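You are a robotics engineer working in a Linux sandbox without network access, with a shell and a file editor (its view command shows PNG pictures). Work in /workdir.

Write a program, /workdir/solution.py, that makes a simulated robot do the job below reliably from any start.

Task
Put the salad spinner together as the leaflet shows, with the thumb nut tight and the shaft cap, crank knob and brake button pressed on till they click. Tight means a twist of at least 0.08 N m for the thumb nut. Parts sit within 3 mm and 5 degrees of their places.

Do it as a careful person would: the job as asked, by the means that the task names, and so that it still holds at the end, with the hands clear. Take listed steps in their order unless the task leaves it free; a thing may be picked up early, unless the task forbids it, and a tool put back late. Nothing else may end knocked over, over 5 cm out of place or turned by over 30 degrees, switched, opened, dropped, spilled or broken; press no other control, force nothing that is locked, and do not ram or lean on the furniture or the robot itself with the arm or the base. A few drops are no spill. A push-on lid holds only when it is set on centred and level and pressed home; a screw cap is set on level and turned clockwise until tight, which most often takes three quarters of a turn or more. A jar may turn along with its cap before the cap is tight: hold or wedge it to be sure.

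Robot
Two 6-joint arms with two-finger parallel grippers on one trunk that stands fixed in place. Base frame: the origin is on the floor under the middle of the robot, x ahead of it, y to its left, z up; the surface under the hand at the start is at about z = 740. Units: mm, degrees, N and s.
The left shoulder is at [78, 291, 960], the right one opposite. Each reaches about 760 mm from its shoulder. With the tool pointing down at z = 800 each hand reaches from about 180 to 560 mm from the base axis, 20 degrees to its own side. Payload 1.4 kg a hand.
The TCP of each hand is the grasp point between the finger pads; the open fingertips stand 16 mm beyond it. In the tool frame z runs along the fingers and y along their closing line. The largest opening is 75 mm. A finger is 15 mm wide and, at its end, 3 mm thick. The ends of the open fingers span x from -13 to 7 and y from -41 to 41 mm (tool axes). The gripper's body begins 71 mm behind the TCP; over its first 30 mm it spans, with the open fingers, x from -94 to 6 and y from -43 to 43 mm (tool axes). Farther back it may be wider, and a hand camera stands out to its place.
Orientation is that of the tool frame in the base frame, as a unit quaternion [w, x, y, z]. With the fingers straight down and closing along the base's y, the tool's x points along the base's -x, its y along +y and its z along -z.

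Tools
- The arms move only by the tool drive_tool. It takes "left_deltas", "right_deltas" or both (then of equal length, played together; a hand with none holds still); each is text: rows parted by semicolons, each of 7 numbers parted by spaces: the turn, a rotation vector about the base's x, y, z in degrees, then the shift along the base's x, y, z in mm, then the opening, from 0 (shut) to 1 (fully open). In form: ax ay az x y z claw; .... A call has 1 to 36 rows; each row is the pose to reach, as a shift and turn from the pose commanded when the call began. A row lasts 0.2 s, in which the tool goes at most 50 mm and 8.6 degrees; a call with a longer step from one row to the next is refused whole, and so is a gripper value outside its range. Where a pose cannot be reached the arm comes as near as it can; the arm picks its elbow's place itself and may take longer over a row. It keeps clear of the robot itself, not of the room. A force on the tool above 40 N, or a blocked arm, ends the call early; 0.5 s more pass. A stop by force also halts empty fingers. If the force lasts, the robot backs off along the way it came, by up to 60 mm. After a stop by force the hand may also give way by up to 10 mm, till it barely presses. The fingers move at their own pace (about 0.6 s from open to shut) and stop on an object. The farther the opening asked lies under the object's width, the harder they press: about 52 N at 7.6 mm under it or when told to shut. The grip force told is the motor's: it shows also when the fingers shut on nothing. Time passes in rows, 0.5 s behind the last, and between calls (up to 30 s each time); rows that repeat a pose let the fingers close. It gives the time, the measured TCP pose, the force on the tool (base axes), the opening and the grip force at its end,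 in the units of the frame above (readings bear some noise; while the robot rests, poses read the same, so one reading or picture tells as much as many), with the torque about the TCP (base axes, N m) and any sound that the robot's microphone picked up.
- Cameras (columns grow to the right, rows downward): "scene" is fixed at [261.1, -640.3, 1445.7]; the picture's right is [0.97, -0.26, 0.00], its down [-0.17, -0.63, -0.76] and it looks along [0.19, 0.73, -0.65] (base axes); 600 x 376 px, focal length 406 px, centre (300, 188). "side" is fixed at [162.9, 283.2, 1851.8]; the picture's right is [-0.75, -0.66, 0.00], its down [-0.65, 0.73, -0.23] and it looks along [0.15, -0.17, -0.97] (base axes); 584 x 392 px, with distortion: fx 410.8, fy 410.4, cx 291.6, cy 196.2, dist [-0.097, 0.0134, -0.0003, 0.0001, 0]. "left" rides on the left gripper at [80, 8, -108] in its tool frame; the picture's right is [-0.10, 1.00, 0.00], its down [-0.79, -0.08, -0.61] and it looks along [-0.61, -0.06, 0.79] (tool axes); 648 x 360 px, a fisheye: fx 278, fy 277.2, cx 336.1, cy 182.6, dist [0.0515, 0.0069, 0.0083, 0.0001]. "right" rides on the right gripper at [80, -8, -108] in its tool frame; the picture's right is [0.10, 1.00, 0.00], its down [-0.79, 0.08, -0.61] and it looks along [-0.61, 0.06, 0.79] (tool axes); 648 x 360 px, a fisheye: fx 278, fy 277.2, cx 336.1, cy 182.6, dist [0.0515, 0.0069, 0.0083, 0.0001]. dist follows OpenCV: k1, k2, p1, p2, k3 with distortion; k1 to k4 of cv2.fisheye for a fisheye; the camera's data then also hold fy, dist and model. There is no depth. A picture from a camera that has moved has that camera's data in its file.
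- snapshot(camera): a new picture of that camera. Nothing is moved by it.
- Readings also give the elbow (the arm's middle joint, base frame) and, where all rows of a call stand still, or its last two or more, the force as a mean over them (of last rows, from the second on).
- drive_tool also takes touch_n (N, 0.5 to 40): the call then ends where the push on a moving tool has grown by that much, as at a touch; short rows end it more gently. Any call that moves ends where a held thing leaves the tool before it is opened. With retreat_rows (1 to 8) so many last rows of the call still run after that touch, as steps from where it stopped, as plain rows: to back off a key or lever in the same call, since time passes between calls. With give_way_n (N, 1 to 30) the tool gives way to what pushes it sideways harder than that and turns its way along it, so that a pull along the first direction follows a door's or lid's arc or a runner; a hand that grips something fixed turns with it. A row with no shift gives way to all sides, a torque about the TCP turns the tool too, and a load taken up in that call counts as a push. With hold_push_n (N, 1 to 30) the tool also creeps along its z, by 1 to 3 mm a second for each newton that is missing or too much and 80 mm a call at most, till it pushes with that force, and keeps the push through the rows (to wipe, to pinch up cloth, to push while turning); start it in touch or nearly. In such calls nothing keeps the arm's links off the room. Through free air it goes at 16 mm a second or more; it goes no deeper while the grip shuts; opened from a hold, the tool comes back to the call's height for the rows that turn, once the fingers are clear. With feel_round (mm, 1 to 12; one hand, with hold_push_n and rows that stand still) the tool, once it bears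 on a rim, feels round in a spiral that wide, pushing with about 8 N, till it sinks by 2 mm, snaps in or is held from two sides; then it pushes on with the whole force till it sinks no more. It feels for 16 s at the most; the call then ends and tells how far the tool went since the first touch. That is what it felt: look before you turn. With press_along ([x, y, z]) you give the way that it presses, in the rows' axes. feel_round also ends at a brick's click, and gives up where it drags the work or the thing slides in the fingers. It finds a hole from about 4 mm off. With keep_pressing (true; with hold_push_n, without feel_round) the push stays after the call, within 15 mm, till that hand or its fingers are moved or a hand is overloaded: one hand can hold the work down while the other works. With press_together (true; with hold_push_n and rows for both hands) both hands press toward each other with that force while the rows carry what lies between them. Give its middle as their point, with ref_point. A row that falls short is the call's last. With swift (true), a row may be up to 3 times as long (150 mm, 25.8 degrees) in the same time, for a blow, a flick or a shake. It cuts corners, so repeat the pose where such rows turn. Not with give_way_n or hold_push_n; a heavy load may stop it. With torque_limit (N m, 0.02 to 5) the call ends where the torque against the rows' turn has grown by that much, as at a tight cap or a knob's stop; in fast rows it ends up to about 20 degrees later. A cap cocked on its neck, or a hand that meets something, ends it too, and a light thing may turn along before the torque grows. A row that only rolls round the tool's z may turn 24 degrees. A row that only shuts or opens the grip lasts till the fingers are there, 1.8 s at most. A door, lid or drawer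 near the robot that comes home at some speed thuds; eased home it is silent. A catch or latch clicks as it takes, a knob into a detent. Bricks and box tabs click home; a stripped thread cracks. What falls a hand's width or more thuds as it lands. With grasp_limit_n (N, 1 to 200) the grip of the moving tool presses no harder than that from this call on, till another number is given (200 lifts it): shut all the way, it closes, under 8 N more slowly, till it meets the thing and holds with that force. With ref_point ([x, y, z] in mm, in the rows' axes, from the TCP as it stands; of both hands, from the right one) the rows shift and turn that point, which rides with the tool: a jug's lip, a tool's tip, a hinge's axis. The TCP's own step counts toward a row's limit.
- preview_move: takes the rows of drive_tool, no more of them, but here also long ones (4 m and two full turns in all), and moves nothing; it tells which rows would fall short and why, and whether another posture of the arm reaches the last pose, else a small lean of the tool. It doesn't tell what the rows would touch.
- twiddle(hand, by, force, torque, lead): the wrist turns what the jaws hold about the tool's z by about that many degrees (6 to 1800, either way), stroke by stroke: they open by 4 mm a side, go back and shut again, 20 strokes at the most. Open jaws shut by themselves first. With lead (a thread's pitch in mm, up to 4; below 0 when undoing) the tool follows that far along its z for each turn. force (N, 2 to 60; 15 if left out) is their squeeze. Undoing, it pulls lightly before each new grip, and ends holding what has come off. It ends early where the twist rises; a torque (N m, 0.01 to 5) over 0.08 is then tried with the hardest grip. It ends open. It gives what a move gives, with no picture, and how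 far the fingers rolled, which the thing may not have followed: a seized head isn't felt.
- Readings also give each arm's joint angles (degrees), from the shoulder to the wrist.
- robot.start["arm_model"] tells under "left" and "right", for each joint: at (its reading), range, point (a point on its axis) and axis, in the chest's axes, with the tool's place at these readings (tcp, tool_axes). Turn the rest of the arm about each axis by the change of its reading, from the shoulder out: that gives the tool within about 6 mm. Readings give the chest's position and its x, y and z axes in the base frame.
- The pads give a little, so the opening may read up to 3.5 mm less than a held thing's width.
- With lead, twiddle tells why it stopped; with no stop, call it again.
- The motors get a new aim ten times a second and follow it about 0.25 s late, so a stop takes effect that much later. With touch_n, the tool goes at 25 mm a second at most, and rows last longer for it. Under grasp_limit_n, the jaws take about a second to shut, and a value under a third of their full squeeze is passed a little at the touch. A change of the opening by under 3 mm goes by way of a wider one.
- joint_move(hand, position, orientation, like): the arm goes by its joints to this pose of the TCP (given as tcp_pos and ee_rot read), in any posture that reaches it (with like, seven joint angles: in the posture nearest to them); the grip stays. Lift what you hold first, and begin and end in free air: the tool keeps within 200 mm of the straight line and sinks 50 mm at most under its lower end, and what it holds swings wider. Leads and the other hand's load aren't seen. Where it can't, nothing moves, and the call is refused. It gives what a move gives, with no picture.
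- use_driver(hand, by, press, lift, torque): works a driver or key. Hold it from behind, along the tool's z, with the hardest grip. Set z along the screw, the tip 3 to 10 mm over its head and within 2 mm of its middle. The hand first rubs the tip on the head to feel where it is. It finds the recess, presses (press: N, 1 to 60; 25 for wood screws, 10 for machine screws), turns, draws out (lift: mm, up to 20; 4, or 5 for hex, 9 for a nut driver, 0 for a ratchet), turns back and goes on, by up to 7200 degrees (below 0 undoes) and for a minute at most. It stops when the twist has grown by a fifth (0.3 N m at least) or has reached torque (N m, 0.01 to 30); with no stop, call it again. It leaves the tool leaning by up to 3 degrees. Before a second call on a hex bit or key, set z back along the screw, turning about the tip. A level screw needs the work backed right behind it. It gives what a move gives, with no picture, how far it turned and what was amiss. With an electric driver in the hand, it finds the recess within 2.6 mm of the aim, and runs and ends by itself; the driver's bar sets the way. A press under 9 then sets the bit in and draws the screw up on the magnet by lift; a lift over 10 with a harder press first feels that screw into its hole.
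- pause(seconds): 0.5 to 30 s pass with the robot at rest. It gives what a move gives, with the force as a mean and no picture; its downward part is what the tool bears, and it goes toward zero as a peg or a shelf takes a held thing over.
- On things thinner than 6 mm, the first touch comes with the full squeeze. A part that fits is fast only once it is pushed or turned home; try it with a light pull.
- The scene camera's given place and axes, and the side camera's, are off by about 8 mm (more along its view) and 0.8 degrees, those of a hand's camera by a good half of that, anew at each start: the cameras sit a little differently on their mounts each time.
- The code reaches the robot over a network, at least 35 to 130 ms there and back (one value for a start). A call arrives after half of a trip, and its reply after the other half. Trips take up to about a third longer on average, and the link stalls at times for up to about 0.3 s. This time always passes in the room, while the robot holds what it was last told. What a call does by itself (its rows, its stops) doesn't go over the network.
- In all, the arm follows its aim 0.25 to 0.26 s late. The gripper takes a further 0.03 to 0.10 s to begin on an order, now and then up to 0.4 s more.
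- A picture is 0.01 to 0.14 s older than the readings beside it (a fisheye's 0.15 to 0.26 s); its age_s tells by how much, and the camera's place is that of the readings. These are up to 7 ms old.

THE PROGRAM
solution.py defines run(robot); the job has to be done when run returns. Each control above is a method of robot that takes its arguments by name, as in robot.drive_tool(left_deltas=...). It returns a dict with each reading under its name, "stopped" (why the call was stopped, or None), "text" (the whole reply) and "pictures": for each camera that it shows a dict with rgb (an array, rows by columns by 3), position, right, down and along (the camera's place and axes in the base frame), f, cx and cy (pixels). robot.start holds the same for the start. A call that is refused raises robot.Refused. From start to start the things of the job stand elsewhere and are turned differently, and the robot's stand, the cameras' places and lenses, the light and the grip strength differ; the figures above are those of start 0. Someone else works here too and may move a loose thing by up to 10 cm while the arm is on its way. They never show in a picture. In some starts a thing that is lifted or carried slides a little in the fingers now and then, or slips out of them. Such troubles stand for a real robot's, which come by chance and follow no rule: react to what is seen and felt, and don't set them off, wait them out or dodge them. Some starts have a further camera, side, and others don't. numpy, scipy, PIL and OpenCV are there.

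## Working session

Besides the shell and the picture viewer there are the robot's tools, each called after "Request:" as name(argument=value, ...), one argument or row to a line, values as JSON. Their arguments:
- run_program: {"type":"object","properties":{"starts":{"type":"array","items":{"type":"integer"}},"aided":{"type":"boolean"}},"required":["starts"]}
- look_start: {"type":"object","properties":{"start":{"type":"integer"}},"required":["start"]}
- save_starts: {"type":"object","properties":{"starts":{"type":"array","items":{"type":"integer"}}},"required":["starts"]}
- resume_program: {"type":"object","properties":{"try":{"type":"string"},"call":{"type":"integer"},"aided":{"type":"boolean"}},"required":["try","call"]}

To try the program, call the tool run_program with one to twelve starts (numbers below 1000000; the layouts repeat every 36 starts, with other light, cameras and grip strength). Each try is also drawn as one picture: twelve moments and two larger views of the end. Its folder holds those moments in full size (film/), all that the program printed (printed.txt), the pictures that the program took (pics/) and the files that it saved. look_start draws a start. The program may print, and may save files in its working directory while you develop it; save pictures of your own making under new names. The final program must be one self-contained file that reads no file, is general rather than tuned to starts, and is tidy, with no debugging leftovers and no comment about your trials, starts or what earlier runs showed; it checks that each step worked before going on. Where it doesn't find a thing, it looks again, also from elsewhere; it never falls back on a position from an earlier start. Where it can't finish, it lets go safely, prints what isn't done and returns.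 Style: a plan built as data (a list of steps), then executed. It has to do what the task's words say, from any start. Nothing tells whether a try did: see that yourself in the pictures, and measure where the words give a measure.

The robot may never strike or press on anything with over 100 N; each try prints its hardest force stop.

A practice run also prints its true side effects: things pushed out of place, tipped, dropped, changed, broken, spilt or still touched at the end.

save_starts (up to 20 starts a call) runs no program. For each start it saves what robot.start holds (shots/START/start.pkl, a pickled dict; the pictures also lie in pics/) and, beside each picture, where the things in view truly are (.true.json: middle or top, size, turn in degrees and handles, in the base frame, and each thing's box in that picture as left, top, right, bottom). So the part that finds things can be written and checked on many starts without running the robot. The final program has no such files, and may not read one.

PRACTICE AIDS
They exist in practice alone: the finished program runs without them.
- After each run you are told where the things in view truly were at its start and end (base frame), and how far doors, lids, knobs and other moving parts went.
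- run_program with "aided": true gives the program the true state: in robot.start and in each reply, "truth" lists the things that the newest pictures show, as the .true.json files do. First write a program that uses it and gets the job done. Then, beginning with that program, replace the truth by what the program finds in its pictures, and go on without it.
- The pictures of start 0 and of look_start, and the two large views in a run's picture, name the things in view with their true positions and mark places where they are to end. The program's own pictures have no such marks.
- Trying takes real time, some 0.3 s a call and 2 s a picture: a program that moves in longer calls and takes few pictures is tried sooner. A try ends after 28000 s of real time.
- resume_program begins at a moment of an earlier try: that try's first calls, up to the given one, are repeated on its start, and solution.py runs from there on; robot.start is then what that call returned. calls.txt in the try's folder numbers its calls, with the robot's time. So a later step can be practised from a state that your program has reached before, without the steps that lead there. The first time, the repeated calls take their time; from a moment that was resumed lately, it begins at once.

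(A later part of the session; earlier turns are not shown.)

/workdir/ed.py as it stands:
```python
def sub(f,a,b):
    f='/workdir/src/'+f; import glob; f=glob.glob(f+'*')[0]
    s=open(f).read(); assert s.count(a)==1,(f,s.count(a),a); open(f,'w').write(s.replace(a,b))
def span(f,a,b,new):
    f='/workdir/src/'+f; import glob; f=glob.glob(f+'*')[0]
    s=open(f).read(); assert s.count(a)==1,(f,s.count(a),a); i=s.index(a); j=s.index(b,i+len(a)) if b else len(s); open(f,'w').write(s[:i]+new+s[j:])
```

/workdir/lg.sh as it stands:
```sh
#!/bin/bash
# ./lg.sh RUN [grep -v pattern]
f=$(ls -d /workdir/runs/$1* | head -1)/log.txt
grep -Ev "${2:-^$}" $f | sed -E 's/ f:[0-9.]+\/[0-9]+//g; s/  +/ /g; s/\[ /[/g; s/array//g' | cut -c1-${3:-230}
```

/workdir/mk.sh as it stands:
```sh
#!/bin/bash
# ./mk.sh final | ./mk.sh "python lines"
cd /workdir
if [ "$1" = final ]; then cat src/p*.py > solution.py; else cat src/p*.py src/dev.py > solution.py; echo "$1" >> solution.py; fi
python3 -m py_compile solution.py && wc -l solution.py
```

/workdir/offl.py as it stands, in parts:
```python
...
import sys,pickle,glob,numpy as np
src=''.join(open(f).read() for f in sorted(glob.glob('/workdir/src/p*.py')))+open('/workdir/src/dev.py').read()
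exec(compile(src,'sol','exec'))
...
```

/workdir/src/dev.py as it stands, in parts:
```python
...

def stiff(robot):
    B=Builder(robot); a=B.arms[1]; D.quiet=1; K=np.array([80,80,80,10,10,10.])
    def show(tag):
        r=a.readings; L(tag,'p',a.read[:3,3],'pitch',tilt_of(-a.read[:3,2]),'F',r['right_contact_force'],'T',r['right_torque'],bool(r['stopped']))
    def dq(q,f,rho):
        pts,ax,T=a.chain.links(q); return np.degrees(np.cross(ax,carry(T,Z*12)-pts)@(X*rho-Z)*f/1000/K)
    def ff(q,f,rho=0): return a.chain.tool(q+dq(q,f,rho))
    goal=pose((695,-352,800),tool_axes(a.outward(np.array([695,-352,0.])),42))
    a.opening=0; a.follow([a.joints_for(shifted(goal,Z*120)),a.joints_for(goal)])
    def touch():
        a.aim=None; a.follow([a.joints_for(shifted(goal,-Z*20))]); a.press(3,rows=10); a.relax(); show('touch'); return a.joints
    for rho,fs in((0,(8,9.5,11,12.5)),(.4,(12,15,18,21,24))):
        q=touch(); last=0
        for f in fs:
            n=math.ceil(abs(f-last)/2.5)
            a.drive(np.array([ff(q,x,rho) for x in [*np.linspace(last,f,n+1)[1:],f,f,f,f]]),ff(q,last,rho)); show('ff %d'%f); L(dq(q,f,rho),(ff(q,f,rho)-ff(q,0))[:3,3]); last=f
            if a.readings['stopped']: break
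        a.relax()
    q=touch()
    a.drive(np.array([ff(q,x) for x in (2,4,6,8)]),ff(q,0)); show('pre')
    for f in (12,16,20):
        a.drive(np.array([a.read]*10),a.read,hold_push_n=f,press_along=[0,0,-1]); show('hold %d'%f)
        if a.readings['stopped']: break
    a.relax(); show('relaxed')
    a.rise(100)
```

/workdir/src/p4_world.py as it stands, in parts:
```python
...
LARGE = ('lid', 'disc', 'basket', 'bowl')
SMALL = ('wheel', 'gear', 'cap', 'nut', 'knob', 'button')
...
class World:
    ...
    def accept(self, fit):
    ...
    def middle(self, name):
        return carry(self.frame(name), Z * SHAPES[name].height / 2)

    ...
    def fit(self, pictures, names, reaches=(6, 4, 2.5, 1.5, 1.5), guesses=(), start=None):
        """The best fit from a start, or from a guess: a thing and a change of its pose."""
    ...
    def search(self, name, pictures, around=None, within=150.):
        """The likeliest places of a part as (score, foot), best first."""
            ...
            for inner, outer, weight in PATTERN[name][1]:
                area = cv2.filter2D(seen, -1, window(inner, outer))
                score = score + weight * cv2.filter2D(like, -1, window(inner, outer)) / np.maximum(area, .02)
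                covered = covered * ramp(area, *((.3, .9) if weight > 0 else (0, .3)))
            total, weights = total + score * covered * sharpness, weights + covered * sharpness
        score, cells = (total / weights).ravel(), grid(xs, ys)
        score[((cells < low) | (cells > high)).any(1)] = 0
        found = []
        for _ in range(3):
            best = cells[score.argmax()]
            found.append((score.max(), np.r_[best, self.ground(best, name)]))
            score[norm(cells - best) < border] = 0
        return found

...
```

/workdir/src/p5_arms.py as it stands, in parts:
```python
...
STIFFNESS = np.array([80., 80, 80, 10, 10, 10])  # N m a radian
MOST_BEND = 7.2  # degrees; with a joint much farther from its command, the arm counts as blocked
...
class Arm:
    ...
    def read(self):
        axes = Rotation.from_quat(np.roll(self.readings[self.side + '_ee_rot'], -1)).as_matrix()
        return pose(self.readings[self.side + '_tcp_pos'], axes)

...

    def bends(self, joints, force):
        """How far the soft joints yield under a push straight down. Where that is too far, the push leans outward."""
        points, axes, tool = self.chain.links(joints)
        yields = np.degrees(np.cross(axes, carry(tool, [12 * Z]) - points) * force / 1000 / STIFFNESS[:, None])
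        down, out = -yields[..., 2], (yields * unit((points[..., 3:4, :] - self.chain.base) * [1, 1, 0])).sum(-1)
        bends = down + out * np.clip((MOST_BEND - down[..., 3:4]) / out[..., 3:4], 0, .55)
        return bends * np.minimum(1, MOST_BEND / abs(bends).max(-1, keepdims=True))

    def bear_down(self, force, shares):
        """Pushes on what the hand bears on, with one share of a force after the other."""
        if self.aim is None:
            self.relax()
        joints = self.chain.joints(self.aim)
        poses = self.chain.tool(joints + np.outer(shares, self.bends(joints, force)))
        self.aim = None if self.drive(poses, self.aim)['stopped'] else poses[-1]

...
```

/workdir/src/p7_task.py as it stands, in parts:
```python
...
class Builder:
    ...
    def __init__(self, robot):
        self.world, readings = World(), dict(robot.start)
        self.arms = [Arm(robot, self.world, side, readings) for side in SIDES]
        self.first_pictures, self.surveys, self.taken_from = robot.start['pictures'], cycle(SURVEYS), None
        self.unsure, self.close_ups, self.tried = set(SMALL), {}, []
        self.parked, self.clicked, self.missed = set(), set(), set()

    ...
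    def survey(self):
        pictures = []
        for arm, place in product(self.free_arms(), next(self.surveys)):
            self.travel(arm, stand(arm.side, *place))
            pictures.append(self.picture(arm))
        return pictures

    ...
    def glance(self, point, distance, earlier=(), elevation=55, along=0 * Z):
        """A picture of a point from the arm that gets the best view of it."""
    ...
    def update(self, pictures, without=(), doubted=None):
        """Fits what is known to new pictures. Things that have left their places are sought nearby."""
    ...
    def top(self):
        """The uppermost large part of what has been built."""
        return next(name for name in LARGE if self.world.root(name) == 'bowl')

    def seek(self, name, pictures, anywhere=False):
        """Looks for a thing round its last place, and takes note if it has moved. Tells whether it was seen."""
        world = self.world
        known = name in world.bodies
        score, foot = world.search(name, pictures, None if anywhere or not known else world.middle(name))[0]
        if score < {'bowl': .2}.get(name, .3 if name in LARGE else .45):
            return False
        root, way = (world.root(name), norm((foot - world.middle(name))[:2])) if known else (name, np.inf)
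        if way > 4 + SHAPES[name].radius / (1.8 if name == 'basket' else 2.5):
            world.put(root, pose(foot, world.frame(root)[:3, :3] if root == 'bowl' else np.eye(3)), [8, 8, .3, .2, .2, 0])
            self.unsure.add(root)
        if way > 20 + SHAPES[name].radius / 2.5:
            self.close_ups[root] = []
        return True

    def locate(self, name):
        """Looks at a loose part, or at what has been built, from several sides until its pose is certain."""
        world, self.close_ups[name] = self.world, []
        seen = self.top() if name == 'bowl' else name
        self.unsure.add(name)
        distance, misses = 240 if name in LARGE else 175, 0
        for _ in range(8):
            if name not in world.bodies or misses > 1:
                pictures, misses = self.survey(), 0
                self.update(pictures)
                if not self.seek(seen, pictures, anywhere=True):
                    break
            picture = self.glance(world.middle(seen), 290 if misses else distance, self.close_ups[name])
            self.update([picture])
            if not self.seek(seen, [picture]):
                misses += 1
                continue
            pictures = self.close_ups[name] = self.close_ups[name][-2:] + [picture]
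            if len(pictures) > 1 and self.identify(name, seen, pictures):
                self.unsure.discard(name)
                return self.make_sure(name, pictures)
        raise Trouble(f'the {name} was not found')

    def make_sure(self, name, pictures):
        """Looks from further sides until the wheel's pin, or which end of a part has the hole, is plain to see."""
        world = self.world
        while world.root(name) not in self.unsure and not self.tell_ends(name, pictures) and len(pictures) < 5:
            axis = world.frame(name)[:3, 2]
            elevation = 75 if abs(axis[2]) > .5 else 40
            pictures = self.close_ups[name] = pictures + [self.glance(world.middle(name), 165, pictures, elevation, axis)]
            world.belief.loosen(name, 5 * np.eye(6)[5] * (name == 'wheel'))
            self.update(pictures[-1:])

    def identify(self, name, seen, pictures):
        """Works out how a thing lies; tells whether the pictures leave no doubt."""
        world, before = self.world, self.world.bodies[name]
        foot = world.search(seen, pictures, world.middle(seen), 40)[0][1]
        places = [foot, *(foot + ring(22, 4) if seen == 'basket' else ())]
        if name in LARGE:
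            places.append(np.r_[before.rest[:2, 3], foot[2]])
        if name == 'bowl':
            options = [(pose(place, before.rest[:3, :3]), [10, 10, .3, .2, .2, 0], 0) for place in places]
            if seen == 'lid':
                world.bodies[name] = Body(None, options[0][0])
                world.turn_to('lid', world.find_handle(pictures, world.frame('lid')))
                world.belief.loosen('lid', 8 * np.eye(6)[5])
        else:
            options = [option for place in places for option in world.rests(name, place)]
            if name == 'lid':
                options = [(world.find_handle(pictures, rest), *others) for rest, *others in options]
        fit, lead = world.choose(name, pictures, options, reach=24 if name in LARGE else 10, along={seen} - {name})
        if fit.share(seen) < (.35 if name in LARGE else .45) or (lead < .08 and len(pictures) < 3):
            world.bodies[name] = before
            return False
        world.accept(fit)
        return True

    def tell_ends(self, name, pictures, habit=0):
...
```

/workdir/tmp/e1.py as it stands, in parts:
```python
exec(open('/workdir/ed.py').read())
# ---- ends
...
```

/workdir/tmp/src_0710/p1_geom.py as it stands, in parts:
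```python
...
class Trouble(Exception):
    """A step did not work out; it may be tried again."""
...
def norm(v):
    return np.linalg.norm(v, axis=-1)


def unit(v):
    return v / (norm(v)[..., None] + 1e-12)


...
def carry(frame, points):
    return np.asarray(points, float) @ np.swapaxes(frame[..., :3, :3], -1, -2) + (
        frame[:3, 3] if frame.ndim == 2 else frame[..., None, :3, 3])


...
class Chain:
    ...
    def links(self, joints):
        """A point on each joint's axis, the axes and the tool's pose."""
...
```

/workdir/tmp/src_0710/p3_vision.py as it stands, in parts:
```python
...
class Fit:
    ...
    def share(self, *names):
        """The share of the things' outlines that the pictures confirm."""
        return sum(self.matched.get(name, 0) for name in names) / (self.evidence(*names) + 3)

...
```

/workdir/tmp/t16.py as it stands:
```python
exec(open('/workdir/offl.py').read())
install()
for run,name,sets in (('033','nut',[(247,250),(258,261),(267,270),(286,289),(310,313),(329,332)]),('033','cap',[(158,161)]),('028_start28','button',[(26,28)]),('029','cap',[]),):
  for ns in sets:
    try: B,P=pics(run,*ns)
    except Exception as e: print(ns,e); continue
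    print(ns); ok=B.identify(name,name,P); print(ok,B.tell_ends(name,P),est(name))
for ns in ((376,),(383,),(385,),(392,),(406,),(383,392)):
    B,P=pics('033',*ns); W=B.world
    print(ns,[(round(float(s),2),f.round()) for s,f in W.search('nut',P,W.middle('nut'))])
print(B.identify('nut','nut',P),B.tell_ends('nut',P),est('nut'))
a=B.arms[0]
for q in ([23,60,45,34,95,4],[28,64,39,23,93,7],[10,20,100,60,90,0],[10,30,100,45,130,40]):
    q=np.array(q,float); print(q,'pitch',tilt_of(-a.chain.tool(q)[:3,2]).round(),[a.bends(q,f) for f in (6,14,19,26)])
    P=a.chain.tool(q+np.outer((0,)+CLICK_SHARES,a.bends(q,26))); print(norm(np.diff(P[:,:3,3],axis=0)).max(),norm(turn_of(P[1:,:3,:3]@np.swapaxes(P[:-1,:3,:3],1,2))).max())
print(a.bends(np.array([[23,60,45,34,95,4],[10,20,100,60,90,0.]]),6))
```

```bash
cd /workdir && cat > tmp/e2.py <<'E'
exec(open('/workdir/ed.py').read())
span('p5','    def bends(self','    def bear_down(self','''    def bends(self, joints, force):
        """How far the soft joints yield under a push straight down. To spare the wrist, it may lean as the hand does."""
        points, axes, tool = self.chain.links(joints)
        tip, leans = carry(tool, [12 * Z]), np.arange(0, .56, .025)
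        pushes = force * (leans[:, None] * unit((tip - points[..., 4:5, :]) * [1, 1, 0]) - Z)
        options = np.degrees(pushes @ np.swapaxes(np.cross(axes, tip - points), -1, -2) / 1000 / STIFFNESS)
        least = (np.maximum(abs(options[..., 3:]).max(-1), MOST_BEND) + leans).argmin(-1)
        bends = np.take_along_axis(options, least[..., None, None], -2)[..., 0, :]
        return bends * np.minimum(1, MOST_BEND / abs(bends).max(-1, keepdims=True))

''')
sub('p4',"        for _ in range(3):\n            best = cells","        for _ in range(5):\n            best = cells")
sub('p7',"""        score, foot = world.search(name, pictures, None if anywhere or not known else world.middle(name))[0]
""","""        found = world.search(name, pictures, None if anywhere or not known else world.middle(name))
        score, foot = next(((score, foot) for score, foot in found
                            if all(norm(foot - decoy) > 20 for decoy in self.decoys)), (0, None))
""")
sub('p7',"self.unsure, self.close_ups, self.tried = set(SMALL), {}, []","self.unsure, self.close_ups, self.tried, self.decoys = set(SMALL), {}, [], []")
span('p7','    def locate(self','    def make_sure(self','''    def locate(self, name):
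        """Looks at a loose part, or at what has been built, from several sides until its pose is certain."""
        world, self.close_ups[name] = self.world, []
        seen = self.top() if name == 'bowl' else name
        self.unsure.add(name)
        distance, misses, recent = 240 if name in LARGE else 175, 0, []
        try:
            for _ in range(9):
                if name not in world.bodies or misses > 1:
                    pictures, misses = self.survey(), 0
                    self.update(pictures)
                    if not self.seek(seen, pictures, anywhere=True):
                        break
                picture = self.glance(world.middle(seen), 290 if misses else distance, self.close_ups[name] or recent)
                self.update([picture])
                recent = recent[-2:] + [picture]
                if not (self.seek(seen, recent) or self.seek(seen, [picture])):
                    misses += 1
                    continue
                pictures = self.close_ups[name] = self.close_ups[name][-2:] + [picture]
                if len(pictures) > 1 and self.identify(name, seen, pictures):
                    self.unsure.discard(name)
                    return self.make_sure(name, pictures)
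        finally:
            self.decoys = []
        raise Trouble(f'the {name} was not found')

''')
sub('p7',"""            world.bodies[name] = before
            return False
        world.accept(fit)
        return True""","""            world.bodies[name] = before
            self.decoys += [foot] if name in SMALL and fit.share(seen) < .3 else []
            return False
        world.accept(fit)
        return True""")
E
python3 tmp/e2.py && python3 tmp/t16.py | tail -11; rm -f o0*.jpg; grep -n "def unit" -A3 src/p1*
```

```text
True False nut E[680.8  33.3 869.5] y-0 t0.1 T[685, 36, 869] y145 t180
[23. 60. 45. 34. 95.  4.] pitch 41.0 [array([ 0. ,  2.6,  1.7,  4.5, -0.3,  0. ]), array([-0.2,  6. ,  3.4,  7.1, -0.5,  0. ]), array([-0.3,  7.2,  3.9,  6.1, -0.3,  0. ]), array([-0.4,  7.2,  3.7,  4.6, -0.2,  0. ])]
28.635903140349363 3.8616228628632854
[28. 64. 39. 23. 93.  7.] pitch 54.0 [array([ 0. ,  2.9,  1.9,  6.1, -0.1, -0.1]), array([-0.1,  6.4,  3.4,  7. , -0.1, -0.1]), array([-0.1,  7.2,  3.8,  7.1, -0.1, -0.1]), array([-0.1,  7.2,  3.8,  7.1, -0.1, -0.1])]
33.34851281723922 4.510470132588273
[ 10.  20. 100.  60.  90.   0.] pitch 0.0 [array([ 0. ,  1.2,  0.9, -1.5, -0. ,  0. ]), array([ 0. ,  2.9,  2. , -3.5, -0. ,  0. ]), array([ 0. ,  3.9,  2.7, -4.8, -0. ,  0. ]), array([ 0. ,  5.4,  3.7, -6.6, -0. ,  0. ])]
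11.175698103262114 0.6269412784398941
[ 10.  30. 100.  45. 130.  40.] pitch 40.0 [array([ 0. ,  1.5,  0.9, -0.5, -3.2,  0.7]), array([-0.1,  3.5,  2.2, -1. , -7.1,  1.5]), array([-0.9,  4.7,  3.1, -0.6, -7.2,  1.5]), array([-2.1,  6.6,  4.4,  0.1, -7. ,  1.4])]
18.864999469380752 3.228906513834952
[[ 0.   2.6  1.7  4.5 -0.3  0. ]
 [ 0.   1.2  0.9 -1.5 -0.   0. ]]
32:def unit(v):
33-    return v / (norm(v)[..., None] + 1e-12)
34-
35-
```

```bash
cd /workdir
python3 - <<'E'
s=open('/workdir/src/dev.py').read(); open('/workdir/src/dev.py','w').write(s[:s.index('def stiff')])
E
./mk.sh "MAXT=8; MAXREAL=3600"
```

```text
2347 solution.py
```

Request:
run_program(
  starts=[212],
  aided=true,
)

```text
start 212: the program ran to its end; ended at 1868 s after 1019 calls; force stops 0; side effects: none; picture: runs/037_start212/film.png
truly, at the start (base frame, mm): spinner basket middle [657.0, 267.0, 790.0], turned -90.0 degrees; drive disc middle [471.0, 437.0, 773.0], turned 177.0 degrees; spinner lid middle [655.0, -208.0, 773.0], turned -52.0 degrees; small gear middle [504.0, 20.0, 758.0], turned 26.0 degrees; crank wheel middle [446.0, -133.0, 764.0], turned 135.0 degrees; shaft cap middle [523.0, 184.0, 760.0], turned 119.0 degrees; thumb nut middle [521.0, -378.0, 752.0], turned 179.0 degrees; crank knob middle [447.0, -354.0, 768.0], turned 172.0 degrees; brake button middle [422.0, 51.0, 753.0], turned 56.0 degrees; spinner board middle [597.0, 62.0, 759.0], turned -90.0 degrees; spinner bowl middle [642.0, 62.0, 799.0], turned -90.0 degrees
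truly, at the end (base frame, mm): spinner basket middle [643.0, 60.0, 798.0], turned -108.0 degrees; drive disc middle [526.0, 281.0, 773.0], turned 47.0 degrees; spinner lid middle [594.0, 225.0, 791.0], turned -166.0 degrees; small gear middle [575.0, 118.0, 758.0], turned -4.0 degrees; crank wheel middle [550.0, 213.0, 798.0], turned 166.0 degrees; shaft cap middle [622.0, 149.0, 774.0], turned 27.0 degrees; thumb nut middle [553.0, 211.0, 814.0], turned 167.0 degrees; crank knob middle [529.0, 217.0, 816.0], turned 163.0 degrees; brake button middle [421.0, 51.0, 753.0], turned 54.0 degrees; spinner bowl middle [643.0, 60.0, 799.0], turned -90.0 degrees; spinner board middle [597.0, 62.0, 759.0], turned -90.0 degrees
knob: the seat is not where it was
knob: the bowl was not found
knob: the bowl was not found
knob: the bowl was not found
knob: the bowl was not found
knob: the bowl was not found
knob: the bowl was not found
Traceback (most recent call last):
  File "solution.py", line 2323, in run
    try: (EXPERIMENT or final_run)(P)
         ~~~~~~~~~~~~~~~~~~~~~~~~~^^^
  File "solution.py", line 2195, in run
    builder.carry_out(left[0])
    ~~~~~~~~~~~~~~~~~^^^^^^^^^
  File "solution.py", line 2282, in guarded
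    try: return co(B,s)
                ~~^^^^^
  File "solution.py", line 2234, in g
    r=f(self,*a,**k)
  File "solution.py", line 2174, in carry_out
    self.advance(step)
    ~~~~~~~~~~~~^^^^^^
  File "solution.py", line 2148, in advance
    self.locate('bowl')
    ~~~~~~~~~~~^^^^^^^^
  File "solution.py", line 2234, in g
    r=f(self,*a,**k)
  File "solution.py", line 1772, in locate
    raise Trouble(f'the {name} was not found')
          ~~~~~~~^^^^^^^^^^^^^^^^^^^^^^^^^^^^^
  File "solution.py", line 2305, in trouble
    if D.troubles>MAXT: raise RuntimeError('too many troubles')
                        ^^^^^^^^^^^^^^^^^^^^^^^^^^^^^^^^^^^^^^^
RuntimeError: too many troubles
calls 1019 pics 241 real 3092s
```

```bash
cd /workdir; ./lg.sh 037 "update|settled|checkpoint|search|watch|fingers|choose|in hand" 200 | tail -130
```

```text
[437 1220s] press 6 {'torque_limit': 0.2} turn off [0.1 0.1 4.3] F [-2.6, -1.9, 6.1] w 23.10 T[655, 17, 884] y-52 t0
[440 1229s] stroke 44.72 False dragged 0.63 above 4.16 share 0.50 nut E[649.7 11.2 883.9] y5 t1.1 T[655, 17, 884] y-52 t0 lid E[638.7 56.3 860.2] y-77 t0.6 T[643, 61, 860] y-76 t0 T [-0.01, -0.01]
[444 1249s] press 6 {'torque_limit': 0.2} turn off [0.1 0. 4.2] F [3.0, 1.1, 4.9] w 23.00 T[654, 16, 884] y-96 t0
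[447 1258s] stroke 44.21 False dragged -0.08 above 4.05 share 0.56 nut E[648.8 11.5 883.8] y5 t1.1 T[655, 16, 884] y-96 t0 lid E[637.8 56.5 860.2] y-77 t0.5 T[643, 60, 860] y-76 t0 T [-0.01, 0.02]
[451 1276s] press 6 {'torque_limit': 0.2} turn off [0.1 0. 4. ] F [-4.5, -2.9, 6.0] w 23.00 T[654, 16, 884] y-141 t0
[454 1284s] stroke 44.84 False dragged 0.04 above 3.87 share 0.56 nut E[647.8 12. 883.6] y5 t1.0 T[654, 17, 884] y-141 t0 lid E[636.9 57. 860.1] y-77 t0.5 T[643, 61, 860] y-76 t0 T [-0.04, 0.01]
[458 1308s] press 6 {'torque_limit': 0.2} turn off [0.1 0. 3.9] F [-3.2, -2.6, 5.0] w 23.30 T[654, 17, 884] y174 t0
[461 1317s] stroke 45.05 False dragged 0.66 above 3.78 share 0.63 nut E[648. 12.3 883.5] y4 t1.0 T[653, 17, 884] y174 t0 lid E[637.6 57.5 860.1] y-77 t0.5 T[642, 61, 860] y-76 t0 T [-0.03, 0.0]
[465 1339s] press 6 {'torque_limit': 0.2} turn off [0.1 0. 3.8] F [-4.0, -2.7, 5.0] w 23.10 T[652, 16, 883] y128 t0
[468 1347s] stroke 44.92 False dragged 0.66 above 3.71 share 0.51 nut E[647.2 12. 883.4] y4 t1.1 T[653, 16, 883] y128 t0 lid E[637.3 57.2 860.1] y-78 t0.5 T[642, 61, 860] y-77 t0 T [0.01, 0.0]
[472 1365s] press 6 {'torque_limit': 0.2} turn off [0.1 0. 3.7] F [-5.5, -2.9, 6.0] w 23.00 T[652, 16, 883] y84 t0
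[475 1374s] stroke 44.50 False dragged 0.22 above 3.53 share 0.59 nut E[646.3 11.6 883.2] y3 t1.1 T[652, 17, 883] y84 t0 lid E[636.5 56.9 860. ] y-78 t0.6 T[642, 61, 860] y-77 t0 T [0.02, 0.0]
[479 1395s] press 6 {'torque_limit': 0.2} turn off [0.1 0. 3.5] F [3.0, 2.0, 7.4] w 23.30 T[652, 16, 883] y38 t0
[482 1404s] stroke 45.33 False dragged -0.08 above 3.43 share 0.64 nut E[647.1 10.9 883.1] y3 t1.1 T[652, 16, 883] y38 t0 lid E[637.3 56.2 860.1] y-78 t0.5 T[642, 61, 860] y-77 t0 T [0.01, 0.02]
[486 1421s] press 6 {'torque_limit': 0.2} turn off [0.1 0. 3.4] F [-4.0, -2.9, 6.0] w 22.90 T[653, 16, 883] y-7 t0
[489 1431s] stroke 44.65 False dragged -0.01 above 3.32 share 0.66 nut E[646.7 11.6 883. ] y3 t1.1 T[652, 17, 883] y-6 t0 lid E[636.9 56.9 860. ] y-78 t0.5 T[642, 61, 860] y-77 t0 T [0.0, -0.03]
[493 1456s] press 6 {'torque_limit': 0.2} turn off [0. 0. 3.3] F [-3.3, -3.2, 6.1] w 23.20 T[652, 16, 883] y-52 t0
[496 1464s] stroke 44.87 False dragged 0.58 above 3.22 share 0.60 nut E[645.9 11.4 882.9] y3 t1.1 T[652, 16, 883] y-52 t0 lid E[636.5 56.7 860. ] y-79 t0.5 T[642, 61, 860] y-78 t0 T [-0.01, 0.01]
[500 1491s] press 6 {'torque_limit': 0.2} turn off [0. 0. 3.2] F [-1.3, -2.3, 5.5] w 23.20 T[651, 15, 883] y-97 t0
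[503 1501s] stroke 44.58 False dragged 0.20 above 2.98 share 0.48 nut E[645.7 10.9 882.7] y3 t1.1 T[652, 16, 883] y-97 t0 lid E[636.5 56.3 860.1] y-79 t0.5 T[642, 61, 860] y-78 t0 T [0.0, 0.01]
[507 1523s] press 6 {'torque_limit': 0.2} turn off [0.1 0. 3. ] F [-7.4, -4.7, 6.1] w 23.30 T[652, 16, 883] y-142 t0
[510 1533s] stroke 44.63 False dragged 0.50 above 2.99 share 0.49 nut E[646.9 12. 882.8] y2 t1.2 T[653, 17, 883] y-142 t0 lid E[638. 57.5 860.2] y-79 t0.6 T[643, 61, 860] y-78 t0 T [-0.02, -0.02]
[514 1554s] press 6 {'torque_limit': 0.2} turn off [0.1 0. 3. ] F [-5.8, -4.0, 5.9] w 22.70 T[653, 16, 883] y173 t0
[517 1562s] stroke 44.94 False dragged -0.50 above 2.85 share 0.62 nut E[647.6 10.8 882.6] y3 t1.2 T[653, 17, 883] y173 t0 lid E[638.3 56.2 860.1] y-79 t0.6 T[644, 61, 860] y-78 t0 T [-0.03, -0.01]
[521 1581s] press 6 {'torque_limit': 0.2} turn off [0.1 0. 2.8] F [-4.4, -2.4, 4.9] w 23.10 T[653, 17, 882] y128 t0
[524 1589s] stroke 44.53 False dragged -0.16 above 2.71 share 0.52 nut E[647.6 12.1 882.5] y3 t1.2 T[653, 17, 882] y128 t0 lid E[638.3 57.5 860.1] y-79 t0.5 T[644, 62, 860] y-78 t0 T [0.01, -0.01]
[528 1606s] press 6 {'torque_limit': 0.2} turn off [0.1 0. 2.7] F [-4.5, -3.1, 5.6] w 22.80 T[653, 16, 882] y83 t0
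[531 1615s] stroke 44.99 False dragged -0.16 above 2.54 share 0.53 nut E[647.9 12.1 882.4] y3 t1.2 T[654, 17, 882] y83 t0 lid E[638.4 57.5 860.2] y-79 t0.6 T[644, 61, 860] y-78 t0 T [-0.02, 0.0]
[535 1635s] press 6 {'torque_limit': 0.2} turn off [0.1 0. 2.5] F [-2.0, -1.6, 5.6] w 23.20 T[653, 17, 882] y38 t0
[538 1643s] stroke 44.59 False dragged -0.10 above 2.40 share 0.50 nut E[647.8 11.6 882.1] y3 t1.1 T[653, 17, 882] y38 t0 lid E[638.3 57. 860.1] y-79 t0.5 T[643, 62, 860] y-77 t0 T [0.0, -0.02]
[542 1662s] press 6 {'torque_limit': 0.2} turn off [0.1 0. 2.4] F [-1.0, -0.4, 5.2] w 22.80 T[653, 17, 882] y-7 t0
[545 1673s] stroke 44.69 False dragged -0.60 above 2.25 share 0.58 nut E[647.4 12.1 882. ] y4 t1.2 T[653, 17, 882] y-7 t0 lid E[637.4 57.3 860.1] y-78 t0.5 T[643, 62, 860] y-77 t0 T [-0.01, -0.02]
[549 1693s] press 6 {'torque_limit': 0.2} turn off [0. 0. 2.2] F [3.3, 1.9, 6.0] w 23.30 T[653, 17, 882] y-52 t0
[552 1702s] stroke 44.62 False dragged -0.05 above 2.05 share 0.47 nut E[648.1 11.7 881.9] y4 t1.2 T[654, 17, 882] y-52 t0 lid E[638.1 56.9 860.2] y-78 t0.5 T[643, 62, 860] y-77 t0 T [0.0, 0.02]
[556 1726s] press 6 {'torque_limit': 0.2} turn off [0.1 0. 2. ] F [-6.6, -3.8, 7.0] w 23.10 T[652, 17, 882] y-97 t0
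[559 1735s] stroke 44.80 False dragged -0.24 above 1.92 share 0.36 nut E[647.3 12.2 881.7] y4 t1.2 T[653, 17, 882] y-97 t0 lid E[637.1 57.4 860.1] y-78 t0.5 T[642, 61, 860] y-77 t0 T [0.03, 0.02]
[563 1764s] press 6 {'torque_limit': 0.2} turn off [0. 0. 1.9] F [-2.8, -2.7, 5.4] w 23.60 T[652, 16, 882] y-142 t0
[566 1774s] stroke 44.92 False dragged 0.66 above 1.80 share 0.45 nut E[645.8 11.3 881.6] y3 t1.2 T[652, 16, 882] y-142 t0 lid E[636.1 56.6 860.2] y-78 t0.5 T[642, 61, 860] y-77 t0 T [0.01, -0.01]
[570 1799s] press 6 {'torque_limit': 0.2} turn off [0. 0. 1.8] F [-0.4, -0.9, 6.2] w 23.00 T[652, 16, 882] y173 t0
[573 1809s] stroke 44.76 False dragged 0.34 above 1.75 share 0.56 nut E[645.4 11.2 881.4] y3 t1.2 T[652, 16, 882] y173 t0 lid E[636. 56.6 860. ] y-79 t0.5 T[642, 61, 860] y-77 t0 T [0.0, 0.04]
[577 1834s] press 6 {'torque_limit': 0.2} turn off [0. 0. 1.7] F [-4.9, -3.4, 6.3] w 23.20 T[651, 16, 881] y127 t0
[580 1843s] stroke 45.06 False dragged 0.20 above 1.61 share 0.37 nut E[645.5 11.1 881.3] y3 t1.2 T[651, 16, 881] y127 t0 lid E[636.3 56.5 860.1] y-79 t0.6 T[642, 61, 860] y-78 t0 T [0.01, -0.01]
[584 1861s] press 6 {'torque_limit': 0.2} turn off [0. 0. 1.6] F [-3.4, -1.7, 5.7] w 22.90 T[651, 16, 881] y81 t0
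[587 1868s] stroke 45.02 False dragged 0.77 above 1.55 share 0.35 nut E[646. 11.3 881.4] y2 t1.2 T[652, 16, 881] y81 t0 lid E[637.3 56.9 860.2] y-80 t0.6 T[643, 61, 860] y-78 t0 T [-0.02, 0.0]
[591 1884s] press 6 {'torque_limit': 0.2} turn off [0. 0. 1.5] F [-1.9, -1.0, 4.8] w 23.30 T[652, 16, 881] y37 t0
[594 1890s] stroke 44.55 False dragged -0.15 above 1.33 share 0.32 nut E[646.2 11. 881.1] y2 t1.3 T[652, 16, 881] y37 t0 lid E[637.4 56.5 860.2] y-79 t0.6 T[643, 61, 860] y-78 t0 T [-0.01, -0.01]
[598 1904s] press 6 {'torque_limit': 0.2} turn off [0. 0. 1.3] F [-3.9, -3.0, 5.5] w 23.10 T[651, 16, 881] y-8 t0
[601 1911s] stroke 44.64 False dragged -0.09 above 1.21 share 0.30 nut E[645.9 12. 881.2] y2 t1.2 T[652, 17, 881] y-9 t0 lid E[637.1 57.5 860.2] y-79 t0.5 T[643, 62, 860] y-78 t0 T [0.0, 0.02]
[605 1925s] press 6 {'torque_limit': 0.2} turn off [-0. 0. 1.2] F [4.1, 2.9, 7.1] w 23.30 T[652, 17, 881] y-53 t0
[608 1931s] stroke 44.78 False dragged -0.08 above 1.11 share 0.60 nut E[647. 10.5 880.9] y2 t1.2 T[652, 17, 881] y-53 t0 lid E[638.1 56. 860.1] y-79 t0.5 T[643, 62, 860] y-78 t0 T [0.0, 0.0]
[612 1946s] press 6 {'torque_limit': 0.2} turn off [-0. 0. 1.1] F [-2.5, -1.9, 6.7] w 23.00 T[652, 16, 881] y-98 t0
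[615 1953s] stroke 44.81 False dragged -0.15 above 0.98 share 0.35 nut E[646.5 11.2 880.7] y3 t1.2 T[652, 16, 881] y-98 t0 lid E[637.5 56.7 860. ] y-79 t0.5 T[643, 61, 860] y-78 t0 T [-0.02, -0.04]
[619 1969s] press 6 {'torque_limit': 0.2} turn off [-0. 0. 1.] F [-2.1, -2.7, 6.1] w 23.20 T[651, 16, 881] y-143 t0
[622 1977s] stroke 44.88 False dragged 0.00 above 0.83 share 0.42 nut E[646.4 11.8 880.6] y2 t1.2 T[652, 17, 881] y-143 t0 lid E[637.4 57.2 860.1] y-79 t0.5 T[643, 62, 860] y-78 t0 T [0.04, 0.02]
[626 2002s] press 6 {'torque_limit': 0.2} turn off [-0. 0. 0.8] F [-0.3, -0.9, 6.1] w 23.10 T[651, 16, 881] y172 t0
[629 2011s] stroke 44.88 False dragged 1.58 above 0.67 share 0.43 nut E[645.6 11.8 880.5] y1 t1.2 T[651, 16, 881] y172 t0 lid E[637.8 57.5 860.1] y-81 t0.5 T[643, 61, 860] y-80 t0 T [-0.02, -0.01]
[633 2029s] press 6 {'torque_limit': 0.2} turn off [-0. 0. 0.7] F [-5.1, -4.2, 6.7] w 23.20 T[651, 16, 880] y127 t0
[636 2037s] stroke 44.77 False dragged -0.19 above 0.64 share 0.48 nut E[645.9 11.3 880.5] y1 t1.2 T[652, 16, 880] y127 t0 lid E[638. 57. 860.2] y-81 t0.5 T[643, 61, 860] y-79 t0 T [-0.01, -0.02]
[640 2055s] press 6 {'torque_limit': 0.2} turn off [-0. 0. 0.6] F [-5.3, -3.0, 6.1] w 22.90 T[651, 16, 880] y83 t0
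[643 2062s] stroke 44.82 False dragged -0.21 above 0.47 share 0.58 nut E[644.9 10.6 880.3] y1 t1.2 T[651, 16, 880] y83 t0 lid E[636.9 56.3 860.1] y-80 t0.5 T[642, 61, 860] y-79 t0 T [0.0, -0.02]
[647 2077s] press 6 {'torque_limit': 0.2} turn off [-0. 0. 0.5] F [-5.7, -2.7, 5.2] w 23.30 T[650, 16, 880] y38 t0
[650 2083s] stroke 44.53 False dragged 0.08 above 0.21 share 0.39 nut E[644.9 10.8 880.1] y1 t1.2 T[651, 16, 880] y38 t0 lid E[637. 56.4 860.2] y-80 t0.5 T[642, 61, 860] y-79 t0 T [0.01, -0.03]
[654 2101s] press 6 {'torque_limit': 0.2} turn off [-0. 0. 0.2] F [-2.3, -3.3, 5.5] w 23.00 T[650, 16, 880] y-7 t0
[657 2109s] stroke 44.57 False dragged -0.07 above 0.01 share 0.41 nut E[644.8 11. 879.8] y1 t1.2 T[651, 16, 880] y-7 t0 lid E[636.7 56.6 860.1] y-80 t0.5 T[642, 61, 860] y-79 t0 T [0.02, 0.01]
[661 2130s] press 6 {'torque_limit': 0.2} turn off [-0. 0. 0.] F [1.7, 0.6, 8.3] w 23.20 T[650, 16, 880] y-52 t0
[664 2140s] stroke 44.81 False dragged -1.73 above -0.06 share 0.40 nut E[646. 11. 879.8] y3 t1.2 T[651, 16, 880] y-52 t0 lid E[636.7 56.3 860.1] y-79 t0.5 T[642, 61, 860] y-77 t0 T [-0.01, 0.0]
[668 2158s] press 6 {'torque_limit': 0.2} turn off [-0. -0. -0.1] F [-3.8, -2.5, 5.9] w 23.20 T[651, 16, 880] y-97 t0
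[671 2166s] stroke 44.89 False dragged 0.28 above -0.05 share 0.58 nut E[646. 10.1 879.7] y3 t1.1 T[651, 15, 880] y-97 t0 lid E[636.8 55.5 860.1] y-79 t0.4 T[641, 60, 860] y-78 t0 T [-0.03, -0.01]
[675 2189s] reply ['stopped in row 3 (right hand): the torque grew by the amount asked; the commanded pose is now the measured one']
[675 2189s] press 6 {'torque_limit': 0.2} turn off [-0. -0. -0.1] F [-2.2, -2.4, -0.4] w 23.00 T[649, 16, 881] y-108 t0
[678 2196s] stroke 14.96 True dragged 2.36 above -0.08 share 0.76 nut E[643.6 10.5 879.8] y0 t1.1 T[649, 16, 880] y-108 t0 lid E[636.4 56.3 860.2] y-81 t0.3 T[642, 61, 860] y-81 t0 T [0.02, 0.01]
[682 2217s] reply ['stopped in row 6 (right hand): the torque grew by the amount asked; the commanded pose is now the measured one']
[682 2217s] press 9 {'torque_limit': 0.25} turn off [-0.1 -0. -0.1] F [2.9, 2.6, 2.6] w 23.00 T[654, 17, 880] y-104 t0
[685 2225s] stroke 30.44 True dragged -3.63 above -0.29 share 0.68 nut E[647.5 11.9 879.8] y4 t1.1 T[654, 17, 880] y-104 t0 lid E[637.4 57.1 860.4] y-78 t0.4 T[643, 61, 860] y-77 t0 T [0.01, 0.01]
[687 2229s] pin 0 habit 0 lead 0.00 wheel E[646.6 11.4 862.6] y140 t0.4 T[654, 16, 863] y140 t0
[690 2234s] pin 1 habit 0 lead 0.19 wheel E[646.6 11.6 862.7] y140 t0.4 T[654, 16, 863] y140 t0
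[694 2244s] pin 2 habit 0 lead 11.23 wheel E[646.9 10.9 862.7] y140 t0.4 T[654, 16, 863] y140 t0
[700 2258s] hole knob 2 2.40 axis [-0. 0.01 1. ]
[700 2258s] located knob E[438.3 -359.2 768.5] y0 t0.3 T[447, -354, 768] y172 t0
[700 2259s] move knob right last cost 12.38 site (0, 0, 27) pick [-25. 28. 128. -1. 41. -58.] pitch 51 goal [628. 27. 862.] [33. 58. 49. 21. 104. 16.] pitch 51 tilt 0 yaw -33
[704 2270s] hole knob 3 2.40 axis [-0. 0. 1.]
[708 2277s] took knob E[439.7 -357.3 800.8] y-0 t0.5 T[448, -354, 800] y171 t1 w 16.60
[714 2294s] pin 2 habit 2.50 lead 16.22 wheel E[647.5 10.6 862.7] y140 t0.4 T[654, 16, 863] y140 t0
[720 2307s] pin 2 habit 2.50 lead 11.48 wheel E[647.6 10.7 862.7] y140 t0.4 T[654, 16, 863] y140 t0
[723 2320s] press 3 {} off [3.8 2.7 0.2] F [2.2, 3.0, 2.6] w 16.50 T[638, 35, 878] y139 t0
[725 2332s] reply ['heard: snap']
[725 2332s] press 14 {'ff': 1} off [4.2 0.7 -1.1] F [-6.0, -3.9, -0.5] w 16.50 T[637, 35, 877] y139 t1
[729 2342s] checked wheel knob E[629.8 30.8 877.1] y-32 t1.3 T[638, 34, 877] y135 t0
[741 2366s] checked None knob E[633.4 29.6 876.7] y-32 t1.2 T[638, 34, 877] y135 t0
[741 2366s] move knob left last cost 9.56 site (0, 0, 27) pick [24. 55. 53. 25. 85. -8.] pitch 48 goal [629. 26. 862.] [24. 56. 51. 27. 84. -8.] pitch 47 tilt 0 yaw -33
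[748 2380s] hole knob 3 0.61 axis [-0.02 0.01 1. ]
[753 2390s] took knob E[623.6 32.3 895. ] y-32 t2.0 T[628, 37, 895] y136 t3 w 16.80
[758 2410s] TROUBLE the seat is not where it was
[779 2514s] TROUBLE the bowl was not found
[797 2596s] TROUBLE the bowl was not found
[801 2625s] reply ['heard: pop']
[855 2757s] TROUBLE the bowl was not found
[914 2870s] TROUBLE the bowl was not found
[939 2931s] TROUBLE the bowl was not found
[970 2988s] TROUBLE the bowl was not found
[996 3039s] TROUBLE the bowl was not found
[1019 3092s] TROUBLE the bowl was not found
Traceback (most recent call last):
 File "solution.py", line 2323, in run
 try: (EXPERIMENT or final_run)(P)
 ~~~~~~~~~~~~~~~~~~~~~~~~~^^^
 File "solution.py", line 2195, in run
 builder.carry_out(left[0])
 ~~~~~~~~~~~~~~~~~^^^^^^^^^
 File "solution.py", line 2282, in guarded
 try: return co(B,s)
 ~~^^^^^
 File "solution.py", line 2234, in g
 r=f(self,*a,**k)
 File "solution.py", line 2174, in carry_out
 self.advance(step)
 ~~~~~~~~~~~~^^^^^^
 File "solution.py", line 2148, in advance
 self.locate('bowl')
 ~~~~~~~~~~~^^^^^^^^
 File "solution.py", line 2234, in g
 r=f(self,*a,**k)
 File "solution.py", line 1772, in locate
 raise Trouble(f'the {name} was not found')
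 ~~~~~~~^^^^^^^^^^^^^^^^^^^^^^^^^^^^^
 File "solution.py", line 2305, in trouble
 if D.troubles>MAXT: raise RuntimeError('too many troubles')
 ^^^^^^^^^^^^^^^^^^^^^^^^^^^^^^^^^^^^^^^
RuntimeError: too many troubles
[1019 3092s] END pics 241 cpu 203.26
```

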